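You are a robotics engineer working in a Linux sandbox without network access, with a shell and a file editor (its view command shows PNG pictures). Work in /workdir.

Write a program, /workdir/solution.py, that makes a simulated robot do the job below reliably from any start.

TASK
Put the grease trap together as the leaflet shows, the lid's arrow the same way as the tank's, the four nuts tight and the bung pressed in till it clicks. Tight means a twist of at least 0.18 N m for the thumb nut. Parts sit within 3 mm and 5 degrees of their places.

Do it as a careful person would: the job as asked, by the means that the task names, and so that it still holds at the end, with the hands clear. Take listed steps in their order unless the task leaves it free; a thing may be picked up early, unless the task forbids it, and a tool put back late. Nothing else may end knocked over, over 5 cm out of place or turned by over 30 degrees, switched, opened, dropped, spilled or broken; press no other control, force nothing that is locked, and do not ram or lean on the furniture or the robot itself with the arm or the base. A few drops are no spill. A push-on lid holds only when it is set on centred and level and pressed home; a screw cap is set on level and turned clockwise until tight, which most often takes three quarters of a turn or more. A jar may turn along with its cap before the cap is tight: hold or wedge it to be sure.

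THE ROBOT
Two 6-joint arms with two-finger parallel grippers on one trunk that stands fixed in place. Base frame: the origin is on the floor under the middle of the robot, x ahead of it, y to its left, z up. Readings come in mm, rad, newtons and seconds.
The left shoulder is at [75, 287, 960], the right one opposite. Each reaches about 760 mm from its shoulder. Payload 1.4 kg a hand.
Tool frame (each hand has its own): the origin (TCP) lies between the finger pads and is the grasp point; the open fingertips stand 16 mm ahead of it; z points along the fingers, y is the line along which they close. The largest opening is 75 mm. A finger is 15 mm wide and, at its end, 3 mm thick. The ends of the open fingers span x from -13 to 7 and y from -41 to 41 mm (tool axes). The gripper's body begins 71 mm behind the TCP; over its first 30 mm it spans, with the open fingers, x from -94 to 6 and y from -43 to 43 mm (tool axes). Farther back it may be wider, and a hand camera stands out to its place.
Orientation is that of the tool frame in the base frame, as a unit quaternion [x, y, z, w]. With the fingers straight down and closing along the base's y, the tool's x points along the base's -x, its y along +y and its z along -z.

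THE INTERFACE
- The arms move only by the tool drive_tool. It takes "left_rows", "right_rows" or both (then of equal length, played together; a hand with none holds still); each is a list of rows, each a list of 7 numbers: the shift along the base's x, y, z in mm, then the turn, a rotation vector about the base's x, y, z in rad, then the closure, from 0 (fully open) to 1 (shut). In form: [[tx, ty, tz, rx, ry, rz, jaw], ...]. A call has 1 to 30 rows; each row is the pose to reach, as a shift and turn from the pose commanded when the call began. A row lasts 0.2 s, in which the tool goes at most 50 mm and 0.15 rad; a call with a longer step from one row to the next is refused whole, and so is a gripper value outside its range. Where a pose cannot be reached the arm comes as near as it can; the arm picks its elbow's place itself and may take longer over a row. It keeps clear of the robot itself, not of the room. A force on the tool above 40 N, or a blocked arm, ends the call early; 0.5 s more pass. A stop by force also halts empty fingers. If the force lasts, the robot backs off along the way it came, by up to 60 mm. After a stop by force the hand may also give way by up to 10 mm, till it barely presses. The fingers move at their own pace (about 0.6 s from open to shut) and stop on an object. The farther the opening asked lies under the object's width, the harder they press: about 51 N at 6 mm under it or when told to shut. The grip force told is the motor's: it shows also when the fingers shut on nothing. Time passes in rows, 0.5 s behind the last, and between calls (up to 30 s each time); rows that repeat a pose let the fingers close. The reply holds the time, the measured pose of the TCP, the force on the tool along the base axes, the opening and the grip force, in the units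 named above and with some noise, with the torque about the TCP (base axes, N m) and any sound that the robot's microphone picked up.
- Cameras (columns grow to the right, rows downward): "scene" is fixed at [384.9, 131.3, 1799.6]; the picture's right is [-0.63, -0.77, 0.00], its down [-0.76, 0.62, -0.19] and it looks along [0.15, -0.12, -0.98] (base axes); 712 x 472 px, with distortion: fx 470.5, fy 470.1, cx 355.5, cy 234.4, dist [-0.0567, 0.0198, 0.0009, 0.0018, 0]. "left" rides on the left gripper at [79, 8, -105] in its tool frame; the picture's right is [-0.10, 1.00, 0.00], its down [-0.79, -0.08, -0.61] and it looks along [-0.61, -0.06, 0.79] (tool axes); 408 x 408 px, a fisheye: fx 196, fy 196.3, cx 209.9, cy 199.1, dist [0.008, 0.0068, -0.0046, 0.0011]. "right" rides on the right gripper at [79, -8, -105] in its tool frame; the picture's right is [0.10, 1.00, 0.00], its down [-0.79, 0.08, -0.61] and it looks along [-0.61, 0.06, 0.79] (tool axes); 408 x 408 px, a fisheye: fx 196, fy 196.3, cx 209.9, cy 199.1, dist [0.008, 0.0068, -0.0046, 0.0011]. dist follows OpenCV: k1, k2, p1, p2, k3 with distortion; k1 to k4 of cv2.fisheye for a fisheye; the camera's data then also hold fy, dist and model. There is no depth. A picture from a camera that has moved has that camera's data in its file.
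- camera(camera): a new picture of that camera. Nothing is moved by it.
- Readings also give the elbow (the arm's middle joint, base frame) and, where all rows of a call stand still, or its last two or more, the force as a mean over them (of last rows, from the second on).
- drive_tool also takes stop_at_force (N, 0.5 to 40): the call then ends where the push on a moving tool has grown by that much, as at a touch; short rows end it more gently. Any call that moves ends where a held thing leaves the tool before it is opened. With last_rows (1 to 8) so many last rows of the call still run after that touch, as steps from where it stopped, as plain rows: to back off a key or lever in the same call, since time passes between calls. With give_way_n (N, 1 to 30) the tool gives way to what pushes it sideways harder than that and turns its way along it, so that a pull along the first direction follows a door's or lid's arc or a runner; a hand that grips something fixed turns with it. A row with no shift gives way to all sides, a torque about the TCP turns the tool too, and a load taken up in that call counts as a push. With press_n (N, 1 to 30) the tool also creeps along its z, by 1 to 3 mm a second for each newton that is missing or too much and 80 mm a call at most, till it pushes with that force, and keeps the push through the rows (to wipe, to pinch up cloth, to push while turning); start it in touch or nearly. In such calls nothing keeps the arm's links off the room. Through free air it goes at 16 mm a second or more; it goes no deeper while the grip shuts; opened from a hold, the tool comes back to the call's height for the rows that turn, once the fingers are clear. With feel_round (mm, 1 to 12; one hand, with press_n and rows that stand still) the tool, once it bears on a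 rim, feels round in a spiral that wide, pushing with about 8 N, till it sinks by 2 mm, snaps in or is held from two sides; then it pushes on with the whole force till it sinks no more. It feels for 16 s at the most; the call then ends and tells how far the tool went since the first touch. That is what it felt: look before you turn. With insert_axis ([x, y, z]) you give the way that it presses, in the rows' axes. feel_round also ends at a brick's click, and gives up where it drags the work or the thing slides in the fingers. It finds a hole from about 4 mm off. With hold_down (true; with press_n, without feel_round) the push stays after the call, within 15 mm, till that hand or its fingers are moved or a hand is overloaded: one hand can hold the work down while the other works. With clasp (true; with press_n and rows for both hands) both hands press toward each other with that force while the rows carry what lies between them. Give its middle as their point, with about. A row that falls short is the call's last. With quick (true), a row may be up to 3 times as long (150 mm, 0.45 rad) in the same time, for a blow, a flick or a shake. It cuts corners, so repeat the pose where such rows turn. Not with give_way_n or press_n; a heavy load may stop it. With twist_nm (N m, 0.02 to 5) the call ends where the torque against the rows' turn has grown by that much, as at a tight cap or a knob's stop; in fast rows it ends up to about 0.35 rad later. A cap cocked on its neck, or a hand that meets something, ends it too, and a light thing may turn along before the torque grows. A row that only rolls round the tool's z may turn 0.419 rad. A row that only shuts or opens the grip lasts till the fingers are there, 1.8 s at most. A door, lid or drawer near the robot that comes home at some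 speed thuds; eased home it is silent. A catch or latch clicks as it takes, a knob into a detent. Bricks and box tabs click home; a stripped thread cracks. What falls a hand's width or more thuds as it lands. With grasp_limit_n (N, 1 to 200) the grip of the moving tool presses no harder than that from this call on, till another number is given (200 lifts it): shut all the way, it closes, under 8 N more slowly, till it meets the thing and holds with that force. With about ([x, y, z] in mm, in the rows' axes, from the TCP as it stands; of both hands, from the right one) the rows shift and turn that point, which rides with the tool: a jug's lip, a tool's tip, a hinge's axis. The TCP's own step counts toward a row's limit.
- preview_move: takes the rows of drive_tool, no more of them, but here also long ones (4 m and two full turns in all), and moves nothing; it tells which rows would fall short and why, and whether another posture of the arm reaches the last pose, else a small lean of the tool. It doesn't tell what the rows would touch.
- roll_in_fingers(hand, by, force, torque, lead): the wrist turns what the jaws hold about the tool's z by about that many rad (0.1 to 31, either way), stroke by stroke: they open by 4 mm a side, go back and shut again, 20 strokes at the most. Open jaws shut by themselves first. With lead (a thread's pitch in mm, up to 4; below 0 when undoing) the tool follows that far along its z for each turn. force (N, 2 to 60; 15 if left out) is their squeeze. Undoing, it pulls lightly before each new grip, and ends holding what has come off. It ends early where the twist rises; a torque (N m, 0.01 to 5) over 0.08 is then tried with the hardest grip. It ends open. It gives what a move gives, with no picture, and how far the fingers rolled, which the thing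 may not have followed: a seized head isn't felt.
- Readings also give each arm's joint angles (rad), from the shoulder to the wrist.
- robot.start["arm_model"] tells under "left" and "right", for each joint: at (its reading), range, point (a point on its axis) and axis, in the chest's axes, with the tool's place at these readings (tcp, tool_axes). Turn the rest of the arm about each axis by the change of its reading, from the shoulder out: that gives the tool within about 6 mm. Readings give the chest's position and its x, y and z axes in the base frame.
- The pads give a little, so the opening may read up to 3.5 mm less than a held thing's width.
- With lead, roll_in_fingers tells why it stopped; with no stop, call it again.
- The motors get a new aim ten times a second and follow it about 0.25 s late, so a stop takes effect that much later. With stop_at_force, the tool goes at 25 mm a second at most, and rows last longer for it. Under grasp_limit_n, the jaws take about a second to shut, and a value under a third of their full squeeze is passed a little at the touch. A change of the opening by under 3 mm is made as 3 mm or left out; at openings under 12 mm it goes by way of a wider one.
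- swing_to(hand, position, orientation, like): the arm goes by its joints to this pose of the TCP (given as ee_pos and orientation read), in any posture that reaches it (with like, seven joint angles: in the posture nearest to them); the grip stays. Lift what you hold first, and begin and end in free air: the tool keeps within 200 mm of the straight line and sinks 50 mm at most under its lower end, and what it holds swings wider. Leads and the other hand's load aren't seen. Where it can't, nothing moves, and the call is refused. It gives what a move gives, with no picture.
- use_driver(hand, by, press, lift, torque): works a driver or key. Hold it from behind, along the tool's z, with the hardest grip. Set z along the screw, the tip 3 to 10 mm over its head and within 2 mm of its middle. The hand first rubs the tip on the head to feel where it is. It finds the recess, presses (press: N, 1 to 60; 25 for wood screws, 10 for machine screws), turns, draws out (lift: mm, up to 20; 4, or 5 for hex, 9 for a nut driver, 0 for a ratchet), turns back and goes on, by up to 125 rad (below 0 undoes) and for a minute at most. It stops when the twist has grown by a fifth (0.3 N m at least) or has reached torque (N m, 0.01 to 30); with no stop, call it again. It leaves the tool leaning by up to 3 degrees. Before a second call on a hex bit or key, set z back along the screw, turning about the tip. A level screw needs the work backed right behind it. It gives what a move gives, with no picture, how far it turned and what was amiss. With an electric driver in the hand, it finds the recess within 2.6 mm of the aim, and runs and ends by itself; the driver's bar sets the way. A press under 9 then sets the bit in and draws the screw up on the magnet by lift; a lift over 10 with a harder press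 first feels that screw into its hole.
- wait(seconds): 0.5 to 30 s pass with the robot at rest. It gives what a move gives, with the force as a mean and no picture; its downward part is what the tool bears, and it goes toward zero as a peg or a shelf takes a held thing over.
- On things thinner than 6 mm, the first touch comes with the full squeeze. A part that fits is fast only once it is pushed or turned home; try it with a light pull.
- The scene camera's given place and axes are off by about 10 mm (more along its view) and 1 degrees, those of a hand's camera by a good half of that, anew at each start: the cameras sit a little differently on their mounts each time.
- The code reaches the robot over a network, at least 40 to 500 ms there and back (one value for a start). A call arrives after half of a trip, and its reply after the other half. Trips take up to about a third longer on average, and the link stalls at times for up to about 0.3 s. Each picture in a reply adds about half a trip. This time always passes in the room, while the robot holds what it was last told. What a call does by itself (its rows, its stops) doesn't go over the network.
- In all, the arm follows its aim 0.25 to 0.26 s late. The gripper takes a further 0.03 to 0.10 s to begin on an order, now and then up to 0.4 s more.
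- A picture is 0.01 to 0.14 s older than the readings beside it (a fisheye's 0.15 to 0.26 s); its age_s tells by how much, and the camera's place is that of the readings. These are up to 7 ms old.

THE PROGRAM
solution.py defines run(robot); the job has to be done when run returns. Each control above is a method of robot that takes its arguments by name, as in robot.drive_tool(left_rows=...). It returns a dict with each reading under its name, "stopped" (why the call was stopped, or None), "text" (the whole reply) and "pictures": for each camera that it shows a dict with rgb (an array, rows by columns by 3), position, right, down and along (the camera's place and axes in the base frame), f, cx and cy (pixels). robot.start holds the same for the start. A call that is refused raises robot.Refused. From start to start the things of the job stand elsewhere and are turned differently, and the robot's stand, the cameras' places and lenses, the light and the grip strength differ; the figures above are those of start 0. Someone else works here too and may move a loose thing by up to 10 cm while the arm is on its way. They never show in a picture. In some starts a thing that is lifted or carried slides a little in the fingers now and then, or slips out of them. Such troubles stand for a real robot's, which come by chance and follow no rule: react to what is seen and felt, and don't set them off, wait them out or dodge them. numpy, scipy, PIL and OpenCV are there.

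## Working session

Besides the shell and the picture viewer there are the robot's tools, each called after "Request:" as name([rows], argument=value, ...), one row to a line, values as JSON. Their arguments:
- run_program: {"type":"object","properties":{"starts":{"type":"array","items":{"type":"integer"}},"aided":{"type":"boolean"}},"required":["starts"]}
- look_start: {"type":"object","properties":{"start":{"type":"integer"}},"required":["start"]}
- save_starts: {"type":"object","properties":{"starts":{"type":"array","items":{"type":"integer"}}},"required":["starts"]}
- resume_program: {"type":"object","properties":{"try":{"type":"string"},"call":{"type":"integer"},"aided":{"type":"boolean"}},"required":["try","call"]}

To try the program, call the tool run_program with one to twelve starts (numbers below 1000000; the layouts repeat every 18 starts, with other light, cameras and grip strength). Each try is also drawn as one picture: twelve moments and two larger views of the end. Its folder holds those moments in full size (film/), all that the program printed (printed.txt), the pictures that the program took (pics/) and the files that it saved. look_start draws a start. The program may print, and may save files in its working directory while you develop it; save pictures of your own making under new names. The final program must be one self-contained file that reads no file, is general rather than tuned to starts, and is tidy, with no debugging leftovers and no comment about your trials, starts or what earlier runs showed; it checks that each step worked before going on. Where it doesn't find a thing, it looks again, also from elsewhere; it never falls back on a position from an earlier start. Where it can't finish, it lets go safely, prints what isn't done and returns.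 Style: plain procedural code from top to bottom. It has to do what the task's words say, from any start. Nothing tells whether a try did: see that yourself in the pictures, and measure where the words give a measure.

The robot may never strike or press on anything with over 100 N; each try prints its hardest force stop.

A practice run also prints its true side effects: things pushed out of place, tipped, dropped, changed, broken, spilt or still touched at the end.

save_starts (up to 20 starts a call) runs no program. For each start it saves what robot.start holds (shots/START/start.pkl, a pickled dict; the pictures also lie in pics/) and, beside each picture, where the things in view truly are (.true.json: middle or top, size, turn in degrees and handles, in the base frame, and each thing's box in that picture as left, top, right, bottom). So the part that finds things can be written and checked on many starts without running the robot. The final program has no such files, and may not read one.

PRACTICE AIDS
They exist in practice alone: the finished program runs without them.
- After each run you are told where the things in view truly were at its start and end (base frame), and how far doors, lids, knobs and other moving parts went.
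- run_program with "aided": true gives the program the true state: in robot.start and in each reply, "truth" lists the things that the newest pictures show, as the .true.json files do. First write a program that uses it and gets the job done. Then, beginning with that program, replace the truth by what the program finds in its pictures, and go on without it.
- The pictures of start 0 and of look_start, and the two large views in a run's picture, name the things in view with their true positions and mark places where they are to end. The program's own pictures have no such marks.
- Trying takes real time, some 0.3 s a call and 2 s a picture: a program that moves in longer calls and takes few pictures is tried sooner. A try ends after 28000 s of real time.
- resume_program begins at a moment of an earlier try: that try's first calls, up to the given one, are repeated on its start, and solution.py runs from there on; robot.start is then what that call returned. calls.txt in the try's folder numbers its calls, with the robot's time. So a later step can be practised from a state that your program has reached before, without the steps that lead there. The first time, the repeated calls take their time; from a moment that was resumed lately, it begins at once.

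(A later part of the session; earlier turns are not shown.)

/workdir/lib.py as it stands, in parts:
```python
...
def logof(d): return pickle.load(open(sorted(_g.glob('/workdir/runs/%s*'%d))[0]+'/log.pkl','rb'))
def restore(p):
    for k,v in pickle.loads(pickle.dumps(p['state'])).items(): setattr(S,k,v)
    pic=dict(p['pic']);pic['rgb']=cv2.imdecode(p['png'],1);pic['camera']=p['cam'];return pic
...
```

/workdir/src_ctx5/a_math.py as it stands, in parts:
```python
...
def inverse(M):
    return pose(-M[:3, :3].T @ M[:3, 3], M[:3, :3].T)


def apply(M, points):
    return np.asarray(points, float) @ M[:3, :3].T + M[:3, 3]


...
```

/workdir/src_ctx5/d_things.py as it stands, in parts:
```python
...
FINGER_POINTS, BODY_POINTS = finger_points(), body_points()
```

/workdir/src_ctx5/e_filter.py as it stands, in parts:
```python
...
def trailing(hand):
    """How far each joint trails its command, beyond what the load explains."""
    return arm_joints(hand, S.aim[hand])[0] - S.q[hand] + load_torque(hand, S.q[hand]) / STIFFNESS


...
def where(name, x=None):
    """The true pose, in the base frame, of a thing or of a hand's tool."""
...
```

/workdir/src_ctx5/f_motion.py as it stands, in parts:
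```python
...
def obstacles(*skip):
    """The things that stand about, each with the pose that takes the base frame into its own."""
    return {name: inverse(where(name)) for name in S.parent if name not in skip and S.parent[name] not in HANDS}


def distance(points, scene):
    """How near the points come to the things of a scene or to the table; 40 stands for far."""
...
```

View /workdir/v/a.png

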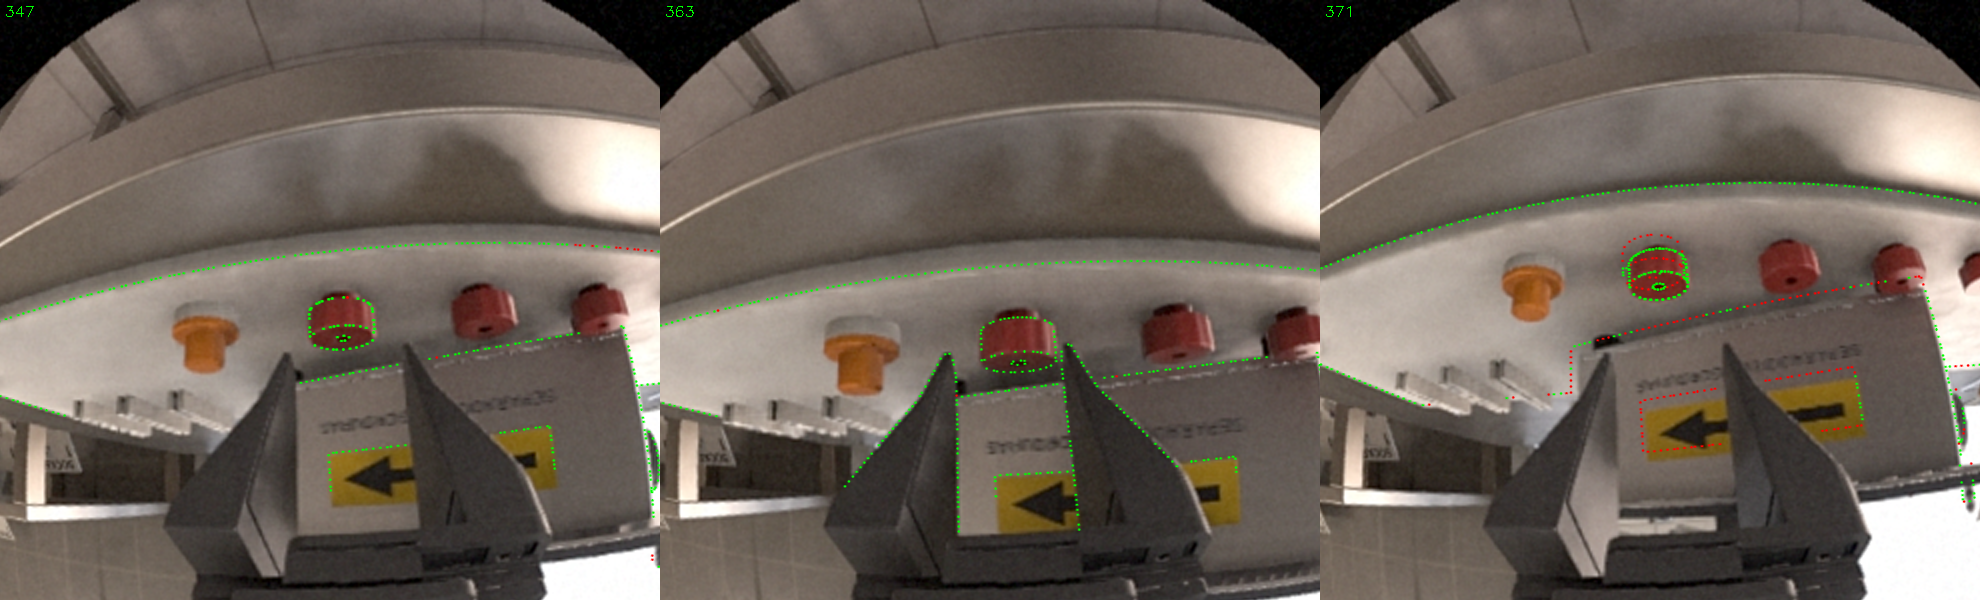

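```bash
cd /workdir && python3 - <<'E'
from lib import *
L=logof('034_start6')
for p in L['pics']:
    if p['n'] in (345,347,353,358,363,371,373,377,382,387):
        restore(p);T=where('left');sc={k:v for k,v in obstacles().items() if k in('tank','lid')}
        d=[distance(apply(T,[b]),sc) for b in BODY_POINTS];i=np.argmin(d)
        print(p['n'],'body',round(d[i],1),BODY_POINTS[i].round(),apply(inverse(where('tank'))@T,BODY_POINTS[i]).round(),'lag',(trailing('left')*1e3).round())
E
ls runs/034_start6/film; python3 - <<'E'
import cv2,glob
f=sorted(glob.glob('/workdir/runs/034_start6/film/*'))[-1];im=cv2.imread(f);print(im.shape);cv2.imwrite('/workdir/v/b.png',im)
E
```

```text
345 body 40 [-94.  43. -71.] [ -14. -107.  187.] lag [ 2. 12.  9. -4.  5.  3.]
347 body 29.3 [-77.  43. -71.] [ -22. -115.  147.] lag [-5. 13.  8. -7.  7. -5.]
353 body 16.7 [-86.  43. -71.] [-14. -98. 136.] lag [ -7.  29. -14. -11. -10.  -6.]
358 body 16.4 [-86.  43. -71.] [-13. -99. 136.] lag [-18.  45.  18.  32. -33.   8.]
363 body 16.7 [-86.  43. -71.] [ -13. -100.  136.] lag [-18.  45.  27.  39. -35.  20.]
371 body 40 [-94.  43. -71.] [ -21. -103.  187.] lag [  8. -10.   1.   9.  -5.   7.]
373 body 25.2 [-69.  43. -71.] [ -24. -109.  145.] lag [ -1.  16. -12.  -6.  -3.   1.]
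377 body 17.3 [-77.  43. -71.] [ -18. -101.  137.] lag [-15.  36. -13. -31. -32. -13.]
382 body 15.7 [-77.  43. -71.] [ -18. -102.  134.] lag [-23.  51.  15. -40. -43. -13.]
387 body 16.3 [-77.  43. -71.] [ -17. -103.  135.] lag [-25.  51.  16. -35. -46.  -8.]
00_0s.png
01_27s.png
02_49s.png
03_87s.png
04_114s.png
05_146s.png
06_189s.png
07_244s.png
08_306s.png
09_412s.png
10_510s.png
11_618s.png
(400, 640, 3)
```

View /workdir/runs/034_start6/film.png

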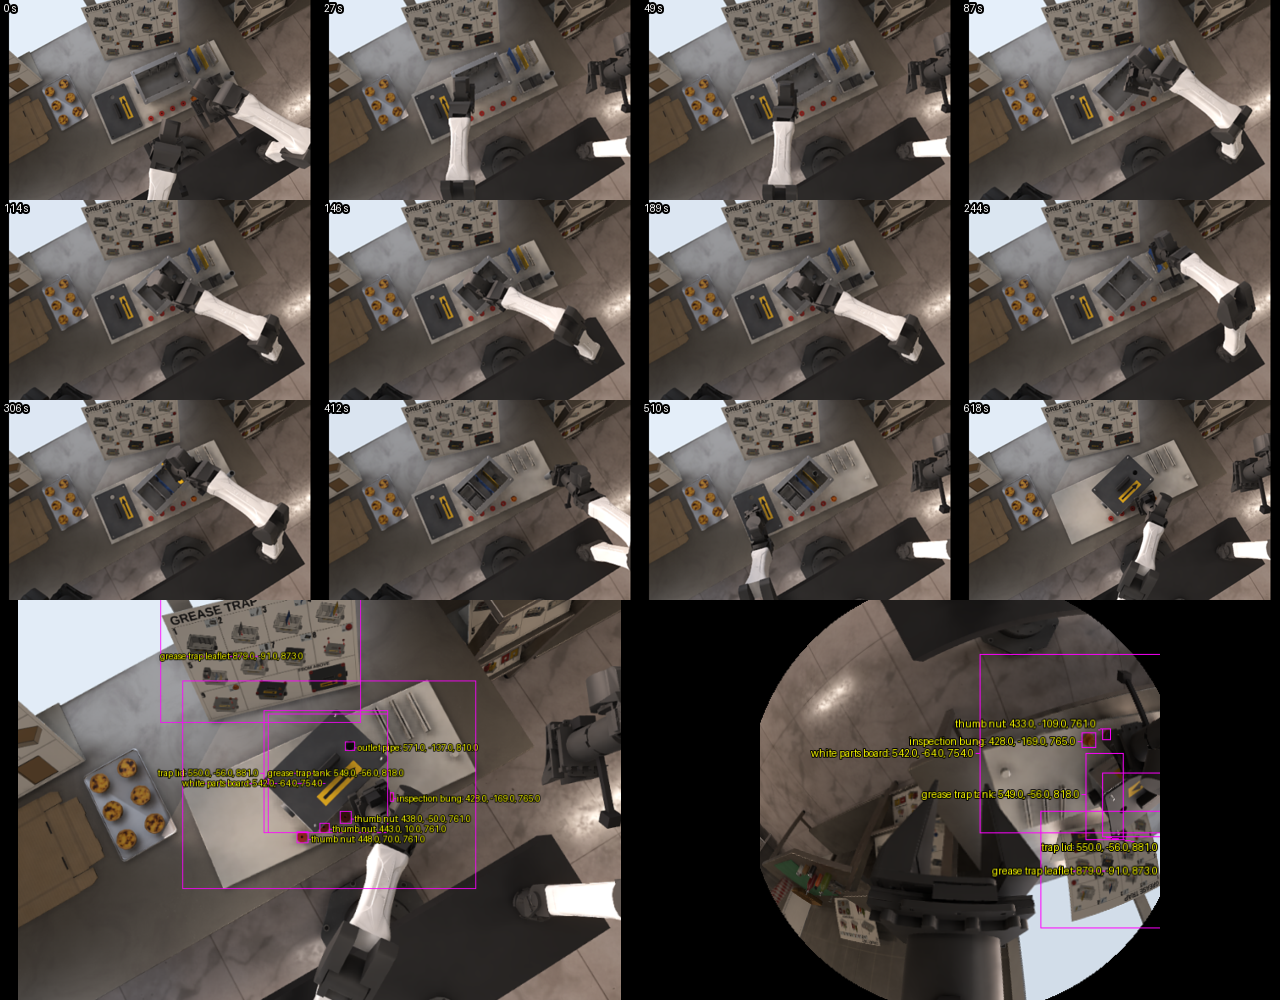

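```bash
cd /workdir && wc -l src/* && cat src/a_math.py src/b_shapes.py
```

```text
   74 src/a_math.py
  103 src/b_shapes.py
  164 src/c_vision.py
  183 src/d_things.py
  213 src/e_filter.py
  216 src/f_motion.py
  200 src/g_survey.py
  334 src/h_grip.py
  411 src/i_steps.py
 1898 total
"""Assembles the grease trap: screen, baffle, weir, strainer, pipe, lid, four thumb nuts, bung.

Lengths are in mm, angles in rad, poses are 4 x 4 matrices.  Every thing is found by fitting the
edges of its known shape to the pictures.  One Kalman filter holds the poses of the things and the
errors of the arms and cameras, so each picture also makes the next move more exact.
"""
import cv2
import numpy as np
from scipy.ndimage import gaussian_filter1d
from scipy.spatial import ConvexHull
from scipy.spatial.transform import Rotation

DEG = np.pi / 180
UP = np.array([0., 0., 1.])
RANDOM = np.random.default_rng(1)


# ---------------------------------------------------------------- poses

def rot_x(a):
    c, s = np.cos(a), np.sin(a)
    return np.array([[1, 0, 0], [0, c, -s], [0, s, c]])


def rot_y(a):
    c, s = np.cos(a), np.sin(a)
    return np.array([[c, 0, s], [0, 1, 0], [-s, 0, c]])


def rot_z(a):
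    c, s = np.cos(a), np.sin(a)
    return np.array([[c, -s, 0], [s, c, 0], [0, 0, 1]])


def pose(p=(0, 0, 0), R=np.eye(3)):
    M = np.eye(4)
    M[:3, :3], M[:3, 3] = R, p
    return M


def inverse(M):
    return pose(-M[:3, :3].T @ M[:3, 3], M[:3, :3].T)


def apply(M, points):
    return np.asarray(points, float) @ M[:3, :3].T + M[:3, 3]


def nudge(v):
    """The pose that shifts by v[:3] and turns by the rotation vector v[3:]."""
    return pose(v[:3], cv2.Rodrigues(np.array(v[3:6], float))[0])


def turn_vector(R):
    return Rotation.from_matrix(R).as_rotvec()


def between(A, B):
    """The nudge, in the axes of A, that takes A to B."""
    M = inverse(A) @ B
    return np.r_[M[:3, 3], turn_vector(M[:3, :3])]


def unit(v):
    return v / (np.linalg.norm(v, axis=-1, keepdims=True) + 1e-12)


def heading(v):
    return np.arctan2(v[1], v[0])


def wrap(a):
    return (a + np.pi) % (2 * np.pi) - np.pi


# ---------------------------------------------------------------- shapes
# A shape has edge samples, to be found in pictures, and convex solids, which hide and obstruct.
# Sample columns: point, tangent, normals of both faces, widths of both faces, length, kind, colour.

SHARP, SMOOTH, PRINTED = 0, 1, 2
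ANY, RED, ORANGE = (0, 0, 0), (1, -.6, -.4), (.8, 0, -.8)
YELLOW, BLUE, DARK = (.5, .5, -1), (-1, 0, 1), (-.58, -.58, -.58)


def edge(a, b, n1, n2, w1, w2, kind, colour):
    length = np.linalg.norm(b - a)
    count = int(length / 2.03) + 1
    points = a + np.outer((np.arange(count) + .5) / count, b - a)
    rest = np.r_[(b - a) / length, n1, n2, w1, w2, length / count, kind, colour]
    return np.hstack([points, np.tile(rest, (count, 1))])


def rectangle(x0, x1, y0, y1, radius=0):
    corners = []
    for k, (x, y) in enumerate([(x1 - radius, y1 - radius), (x0 + radius, y1 - radius),
                                (x0 + radius, y0 + radius), (x1 - radius, y0 + radius)]):
        for a in (k + np.linspace(0, 1, 6 if radius else 1)) * np.pi / 2:
            corners.append((x + radius * np.cos(a), y + radius * np.sin(a)))
    return np.array(corners)


def circle(radius, x=0, y=0, sides=28):
    a = np.arange(sides) * 2 * np.pi / sides
    return np.c_[x + radius * np.cos(a), y + radius * np.sin(a)]


def outline_edges(outline, z0, z1, colour=ANY, top=True, bottom=True, upright=True, rim=99):
    """Edges of an upright prism; a clockwise outline is a hole, and z0 == z1 is a printed mark."""
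    ring = np.c_[outline, np.zeros(len(outline))]
    along = np.roll(ring, -1, 0) - ring
    size = np.linalg.norm(along, axis=1)
    out = np.cross(unit(along), UP)
    rim = min(rim, np.ptp(outline, axis=0).min())
    parts = []
    for k, a in enumerate(ring):
        b = a + along[k]
        if top:
            kind = PRINTED if z0 == z1 else SHARP
            parts.append(edge(a + z1 * UP, b + z1 * UP, UP, out[k], rim, z1 - z0, kind, colour))
        if bottom and z1 > z0:
            parts.append(edge(a + z0 * UP, b + z0 * UP, -UP, out[k], rim, z1 - z0, SHARP, colour))
        if upright and z1 > z0:
            kind = SMOOTH if out[k] @ out[k - 1] > .8 else SHARP
            parts.append(edge(a + z0 * UP, a + z1 * UP, out[k - 1], out[k], size[k - 1], size[k], kind, colour))
    return np.vstack(parts)


def hull(points):
    planes = ConvexHull(points).equations
    return planes[np.unique(planes.round(4), axis=0, return_index=True)[1]]


def block(outline, z0, z1):
    return hull([(x, y, z) for x, y in outline for z in (z0, z1)])


def shape(edges=(), solids=()):
    return {"edges": np.vstack([np.zeros((0, 19)), *edges]), "solids": list(solids)}


def prism(outline, z0, z1, colour=ANY, **which):
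    return shape([outline_edges(outline, z0, z1, colour, **which)],
                 [block(outline[::2] if len(outline) > 20 else outline, z0, z1)])


def mark(outline, z, colour=ANY):
    return shape([outline_edges(outline, z, z, colour)])


def rim(outline, z0, z1, width=99):
    return shape([outline_edges(outline[::-1], z0, z1, bottom=False, upright=False, rim=width)])


def walls(x0, y0, x1, y1, z0, z1):
    """Four solids that leave the middle, 2 * x0 by 2 * y0, free."""
    return shape(solids=[block(rectangle(*r), z0, z1) for r in
                         [(x0, x1, -y1, y1), (-x1, -x0, -y1, y1), (-x1, x1, y0, y1), (-x1, x1, -y1, -y0)]])


def plate(height, colour=ANY):
    """A thin plate; its corners count several times, as they alone show its height when it is seen edge-on."""
    part = prism(rectangle(-1.5, 1.5, -60.8, 60.8), 0, height, colour)
    edges = part["edges"]
    corners = edges[abs(edges[:, 3]) > .9] * np.r_[0, np.ones(13), 2, np.ones(4)]
    return shape([edges, *[corners] * 3], part["solids"])


def placed(M, part):
    edges, R = part["edges"].copy(), M[:3, :3]
    edges[:, :12] = (edges[:, :12].reshape(-1, 3) @ R.T).reshape(-1, 12)
    edges[:, :3] += M[:3, 3]
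    return shape([edges], [planes @ inverse(M) for planes in part["solids"]])


def joined(*parts):
    return shape([p["edges"] for p in parts], [s for p in parts for s in p["solids"]])
```

```bash
cd /workdir && cat src/h_grip.py
```

```text
# ---------------------------------------------------------------- taking and leaving

ALL_ROUND, BOTH_WAYS = np.arange(0, 360, 15) * DEG, (0, np.pi)
PAD = np.array([2., 0, 10])  # the middle of the pads' ends, in the tool's frame
HARDEST = 200
# For each thing: the opening to take it, its width in the fingers, the opening to leave it, its height above the pads.
JAWS = {"strainer": (72, 57, 63, 22), "pipe": (44, 26.5, 35, 26), "lid": (34, 15, 34, 30), "bung": (36, 16, 30, 25),
        **{name: (26, 2.9, 14, 36) for name in SLOT_X}, **{nut: (42, 27, 42, 25) for nut in NUTS}}


def grip_at(point, tilt, bearing=0.):
    """The tool's pose that has the pads' ends at a point, fingers tilted toward the bearing."""
    return pose(point, tool_axes(bearing, tilt)) @ pose(-PAD)


def grip_above(height, tilt, bearing=0.):
    """The grip on an upright round thing that keeps the fingertips just above a height."""
    return grip_at((0, 0, height + 4.8 * np.cos(tilt) + 5.4 * np.sin(tilt)), tilt, bearing)


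def backed(tool, height):
    """The tool drawn up and back, in the upright plane between its fingers."""
    ahead = unit(np.cross(tool[:3, 1], UP))
    return pose(height * (UP - ahead * np.clip(ahead @ tool[:3, 2], -.5, .5))) @ tool


def hand_room(tool, opening, scene):
    """How near the hand comes to the things of a scene; its body counts as a little larger than it is."""
    return min(distance(apply(tool, fingers_at(opening)), scene), distance(apply(tool, BODY_POINTS), scene) - 3)


def ease(hand, tool, opening, scene, rise):
    """How well the hand gets to a pose from above; negative if it hardly does."""
    reach = min(reach_margin(hand, tool), reach_margin(hand, raised(tool, rise)) + 3)
    if reach < -10:
        return reach - 100
    room = min(hand_room(M, opening, scene) for M in (tool, backed(tool, 15), backed(tool, 36), raised(tool, 30)))
    q = true_joints(hand, tool)[0]
    return (.35 * min(reach, 22) + 3 * min(reach - 6, 0) + 4 * min(room - 4, 0) + .15 * min(room, 20)
            - 2 * abs(q[4] - np.pi / 2) - abs(q[5]))


def opening_for(name):
    return JAWS[name][2 if S.parent[name] == "tank" and name != "lid" else 0]


def stop_short(name, tool, scene):
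    """How far above its place a thing must be left to slide on, for the hand to keep clear of the tank."""
    heights = range(0, 40, 2) if name in ("strainer", *SLOT_X) else [0]
    return next((h for h in heights if hand_room(raised(tool, h), JAWS[name][2], scene) > 2), heights[-1])


def leaving_ease(hand, name, tool, scene, rise):
    short = stop_short(name, tool, scene) if reach_margin(hand, tool) > -10 else 0
    return ease(hand, raised(tool, short), JAWS[name][2], scene, rise - short) - .5 * short


def stand(name):
    """The pose of a thing if it stood quite upright."""
    return pose(where(name)[:3, 3], rot_z(heading(where(name)[:3, 0])))


def choose_grip(name, styles, turns, goal, rise):
    """Picks the hand and the style of grip that suit both where the thing is and where it is to go.

    Gives the score, the hand, and the tool's pose on the thing for taking and for leaving.
    A plate may be taken with the little lean that its rack allows."""
    scene, start, end = obstacles(name), stand(name), where("tank") @ goal
    leans = (0, -2.5, 2.5) if name in SLOT_X and S.parent[name] == "board" else (0,)
    options = []
    for hand in HANDS:
        for style, cost in styles:
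            grips = [pose(R=rot_z(turn)) @ style for turn in turns]
            leave, k = max((leaving_ease(hand, name, end @ grip, scene, rise), k) for k, grip in enumerate(grips))
            takes = [(pose(R=rot_y(lean * DEG)) @ grip, 1.5 * abs(lean)) for lean in leans for grip in grips]
            options += [(ease(hand, start @ grip, opening_for(name), scene, 20) - extra + leave - cost, hand, grip, grips[k])
                        for grip, extra in takes]
    plan = max(options, key=lambda option: option[0])
    log("plan", name, float(plan[0]), plan[1], "lean %.1f" % (plan[2][2, 1] / DEG), apply(plan[2], PAD), np.arccos(-plan[3][2, 2]) / DEG, "take reach/room", round(reach_margin(plan[1], start @ plan[2])), round(hand_room(start @ plan[2], opening_for(name), scene), 1), "short", stop_short(name, end @ plan[3], scene), "leave reach/room", [round(reach_margin(plan[1], raised(end @ plan[3], h))) for h in (0, rise)], round(hand_room(end @ plan[3], JAWS[name][2], scene), 1))  #dev
    return plan


def park(hand):
    bearing = .5 * SIDE[hand]
    travel(hand, pose(shoulder(hand) + rot_z(bearing) @ (250, 0, 60), tool_axes(bearing, 0)))


def use(hand):
    """Takes the other hand out of the way and lets this one get its bearings."""
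    other = HANDS[hand == "left"]
    if S.working != hand and (S.working or np.linalg.norm((where(other)[:3, 3] - where("tank")[:3, 3])[:2]) < 520):
        park(other)
    S.working = hand
    if hand not in S.oriented:
        for k, spot in enumerate([(-40 * SIDE[hand], -130, 290), (40, -60, 240)]):
            spot = apply(where("tank"), spot)
            tool = pose(spot, tool_axes(heading(spot - shoulder(hand)) - .5 * k * SIDE[hand], 25 * DEG))
            travel(hand, leaned_into_reach(hand, tool), FULL_OPENING)
            picture = snapshot(hand)
            see_kit(picture)
            for name in S.parent:
                see(picture, name, least=.62)
            see_fingers(picture)
            find(picture, "tank")
        S.oriented.append(hand)


def in_fingers(hand, name):
    return S.jaw[hand] > .99 and abs(S.opening[hand] - JAWS[name][1]) < min(3.2, .6 * JAWS[name][1])


def see_load(picture):
    """Checks that the carried thing lies in the fingers as before, and notes it if it has slid or swung."""
    name, before = held_by(picture["camera"]), S.cov.copy()
    still, pads = try_fit(picture, name)[0], inverse(local_pose(name)) @ pose(PAD)
    lever, shift = np.hypot(*pads[:2, 3]), .7 if name in SLOT_X else 2
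    loosen(name, (shift, .1, shift, .1 * DEG, (2.5 + lever / 15) * DEG, .1 * DEG), pads)
    loosen(name, (0, 0, min(7, SHAPES[name]["edges"][:, 2].max() / 5) / (1 + lever / 7), 0, 0, 0))
    slid, seen, H = try_fit(picture, name)
    log("  load", name, *["(%d %.2f %.1f %s)" % (f["count"], f["match"], f["score"], between(seen, f["pose"]) * (1, 1, 1, 57, 57, 57)) for f in (still, slid) if f])  #dev
    gain = slid["score"] - (still["score"] if still else 0) if slid and slid["match"] > .6 else 0
    if gain > 1.5 and np.linalg.norm(between(seen, slid["pose"]) * (1, 1, 1, 60, 60, 60)) > 1.5 + (name in SLOT_X):
        log("  SLID")  #dev
        absorb(picture["camera"], name, slid, seen, H)
    else:
        S.cov = before


def watch(hand, *names, load=True):
    """Looks at the tank, which a touch may have shifted, at the named things, and at what the hand carries."""
    loosen("tank", (.4, .4, 0, 0, 0, .1 * DEG))
    found = look(hand, "tank", *names)
    name = held_by(hand)
    if name and not in_fingers(hand, name):
        raise Trouble(f"the {name} has left the fingers")
    if name and load:
        see_load(S.picture)
    tell(name) if name else 0  #dev
    return found


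def confirm(hand, name):
    """Makes sure that a thing is where it is thought to be, before the hand closes in on it."""
    picture = snapshot(hand)
    if not see(picture, "board", least=GOOD_MATCH):
        see_kit(picture)
    if name != "tank":
        see(picture, "tank", least=GOOD_MATCH)
    before = where(name)
    if name == "tank" and S.parent["lid"] == "tank" and see(picture, "lid", least=GOOD_MATCH):
        see(picture, "tank")
    elif not find(picture, name):
        seek(hand, name)
        raise Trouble(f"the {name} was not where it was thought to be")
    if np.linalg.norm(between(before, where(name)) * (1, 1, 1, 0, 0, 60 * (name not in ROUND))) > 20:
        raise Trouble(f"the {name} has moved")


def close_in(hand, name, grip, opening, hover):
    """Brings the open fingers round a thing, to a tool pose given in its frame."""
    use(hand)
    loosen(name, (1, 1, 0, 0, 2 * DEG * (name in SLOT_X), .5 * DEG))
    travel(hand, leaned_into_reach(hand, raised(backed(stand(name) @ grip, hover), 30)), opening)
    confirm(hand, name)
    move(hand, backed(stand(name) @ grip, hover), 10)
    confirm(hand, name)
    settle(hand, backed(stand(name) @ grip, hover), 1.5, 4)
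    tell(name) if name != "tank" else 0  #dev
    move(hand, stand(name) @ grip, 8)
    get_round(hand, name, grip)


def get_round(hand, name, grip):
    """Corrects by sight the pose of the open fingers round a thing."""
    for _ in range(3):
        look(hand, "board", *sorted({"tank", name}, key=lambda other: other == name))
        log("closing in", between(stand(name) @ grip, where(hand)) * (1, 1, 1, 57, 57, 57), *rd(hand))  #dev
        if (np.array(miss(hand, stand(name) @ grip, PAD)) < (1.2, 1.8, .018)).all():
            break
        settle(hand, stand(name) @ grip, 1, 1.5, .015, PAD)
    log("closed in", between(stand(name) @ grip, where(hand)) * (1, 1, 1, 57, 57, 57))  #dev
    if max(miss(hand, stand(name) @ grip, PAD)) > 6:
        raise Trouble(f"the fingers do not get round the {name}")


def lift_out(hand, name):
    """Lifts the thing just gripped straight up, pulling a little harder while it sticks."""
    start, foot = where(hand), where(name)[2, 3]
    for pull in (0, 1.5, 3, 5):
        poses = line(where(hand), raised(start, 26), 5)
        drive(hand, pressing(hand, poses, [pull * UP] * len(poses), [where(name)[:3, 3]] * len(poses)))
        log("lifted", float(pull), where(name)[2, 3] - foot, between(raised(start, 26), where(hand)) * (1, 1, 1, 57, 57, 57), *rd(hand))  #dev
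        if where(name)[2, 3] > foot + 20:
            return True
    return False


def grasp(hand, name, grip, leave):
    """Shuts the fingers on a thing, notes how it lies between them and lifts it a little."""
    lies, support, place = inverse(where(hand)) @ stand(name) @ grip, S.parent[name], where(name)
    set_jaws(hand, 0, HARDEST)
    log("shut", *rd(hand))  #dev
    if not in_fingers(hand, name):
        raise Trouble(f"the {name} is not in the fingers")
    if support == "board":
        S.source[name] = place
    lies = pose(lies[:3, 3] * (1, 0, 1), rot_y(turn_vector(lies[:3, :3])[1]))
    put(name, hand, where(hand) @ lies @ inverse(leave), np.zeros(6))
    loosen(name, (.7, .3, .7, .5 * DEG, .7 * DEG, .5 * DEG), leave @ pose(PAD))
    S.grip = leave
    if not lift_out(hand, name) or not in_fingers(hand, name):
        put(name, support, place)
        raise Trouble(f"the {name} does not come up")


def take(name, styles, turns, goal, rise):
    """Picks a thing up, unless it is held already, and tells with which hand."""
    if S.parent[name] in HANDS:
        return S.parent[name]
    score, hand, grip, leave = choose_grip(name, styles, turns, goal, rise)
    if hand not in S.oriented:
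        use(hand)
        score, hand, grip, leave = choose_grip(name, styles, turns, goal, rise)
    if score < -100:
        raise Trouble(f"no hand reaches both the {name} and its place")
    close_in(hand, name, grip, opening_for(name), JAWS[name][3])
    checkpoint("round " + name)  #dev
    grasp(hand, name, grip, leave)
    move(hand, leaned_into_reach(hand, backed(where(hand), 12)), 7)
    look(hand, "board", name)
    see_load(S.picture)
    tell(name)  #dev
    checkpoint("took " + name)  #dev
    return hand


def tool_for(name, place):
    """The tool's pose that has the carried thing at a place in the tank's frame."""
    return where("tank") @ place @ inverse(local_pose(name))


def off(name, place):
    """How far a thing is from a place in the tank's frame: level, in height, and in tilt."""
    gap = between(where("tank") @ place, where(name))
    return np.hypot(gap[0], gap[1]), gap[2], np.hypot(gap[3], gap[4])


def carry(hand, name, place):
    """Carries the thing to a place in the tank's frame and makes sure that the tank is still there."""
    travel(hand, leaned_into_reach(hand, tool_for(name, place)))
    confirm(hand, "tank")


def line_up(hand, name, place, level, angle, *names):
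    """Lowers the carried thing to a place and corrects it by sight."""
    watch(hand, *names)
    guide(hand, name, [place], 7)
    for _ in range(4):
        watch(hand, *names)
        aim, point = tool_for(name, place), local_pose(name)[:3, 3]
        if (np.array(miss(hand, aim, point)) <= (1.2 * level, 3.5, 1.2 * angle)).all():
            break
        settle(hand, aim, level, 3, angle, point)


def guide(hand, name, places, step=5):
    """Leads the carried thing through places in the tank's frame."""
    poses = [where(hand)]
    for place in places:
        poses += line(poses[-1], tool_for(name, place), step)
    drive(hand, commands_along(hand, poses[1:]))


def pressing(hand, poses, forces, spots):
    """Joint commands that follow the poses and push at a spot of each with a force (N)."""
    return [q + arm_jacobian(hand, q, spot)[:3].T @ force / 1000 / STIFFNESS
            for q, force, spot in zip(commands_along(hand, poses), forces, spots)]


def jiggle(hand, name, place, spot, force, size, turn=0., rows=28):
    """Presses a spot of the carried thing down and rubs it to and fro about its place, to find a hole or a slot."""
    tool, at = tool_for(name, place), apply(where("tank") @ place, spot)
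    t = np.arange(1, rows + 1)
    fade = np.minimum(1, (rows - t) / 3)
    angle = heading(where("tank")[:3, 0]) + (RANDOM.uniform(0, 7) + .27 * t) * (name not in SLOT_X)
    shifts = np.c_[np.cos(angle), np.sin(angle), 0 * t] * (size * fade * np.sin(t * np.pi / 4))[:, None]
    poses = [pose(at + shift, rot_z(yaw)) @ pose(-at) @ tool for shift, yaw in zip(shifts, turn * fade * np.sin(.6 * t))]
    ways = unit(np.diff(shifts, axis=0, prepend=0))
    drive(hand, pressing(hand, poses, force * (.3 * ways - UP), at + shifts))


def let_go(hand, opening, rise):
    """Eases off whatever push there is, opens the fingers and draws the hand up."""
    tool = where(hand)
    drive(hand, [wanted_joints(hand, tool)] * 3, [S.jaw[hand], closure(opening), closure(opening)])
    move(hand, leaned_into_reach(hand, raised(tool, rise)), 7)


def leave_thing(hand, name, rise=35):
    """Lets go of the thing in or on the tank."""
    put(name, "tank", where(name), (.8, .8, 1.2, .7 * DEG, .7 * DEG, .7 * DEG))
    let_go(hand, JAWS[name][2], rise)


def look_down_on(hand, spot, turn=0.):
    """Takes the empty hand to a spot in the tank's frame, with its camera looking at the tank."""
    spot = apply(where("tank"), spot)
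    travel(hand, leaned_into_reach(hand, pose(spot, tool_axes(heading(spot - shoulder(hand)) + turn, 20 * DEG))))


def check_seat(hand, name, goal, level=2.5, height=4.5):
    """Makes sure that a thing that was let go sits in its place."""
    found = watch(hand, *({"lid", name} if S.parent["lid"] == "tank" else {name}))[name]
    tell(name)  #dev
    log("left", found, np.array(off(name, goal)) * (1, 1, 57))  #dev
    if found is False or (np.array(off(name, goal)) > (level, height, 4 * DEG)).any():
        raise Trouble(f"the {name} does not sit in its place")


def recover():
    """Brings the working hand into a safe state after a step went wrong."""
    hand = S.working
    name = held_by(hand)
    if name and not in_fingers(hand, name):
        last = where(name)
        put(name, "board", pose((*last[:2, 3], ground(last[:3, 3])), rot_z(heading(last[:3, 0]))))
        let_go(hand, max(JAWS[name][2], 20), 50)
        seek(hand, name)
    elif name:
        move(hand, leaned_into_reach(hand, raised(where(hand), 20)), 7)
    elif hand:
        let_go(hand, S.opening[hand] + 12 * (S.jaw[hand] > .99), 50)
```

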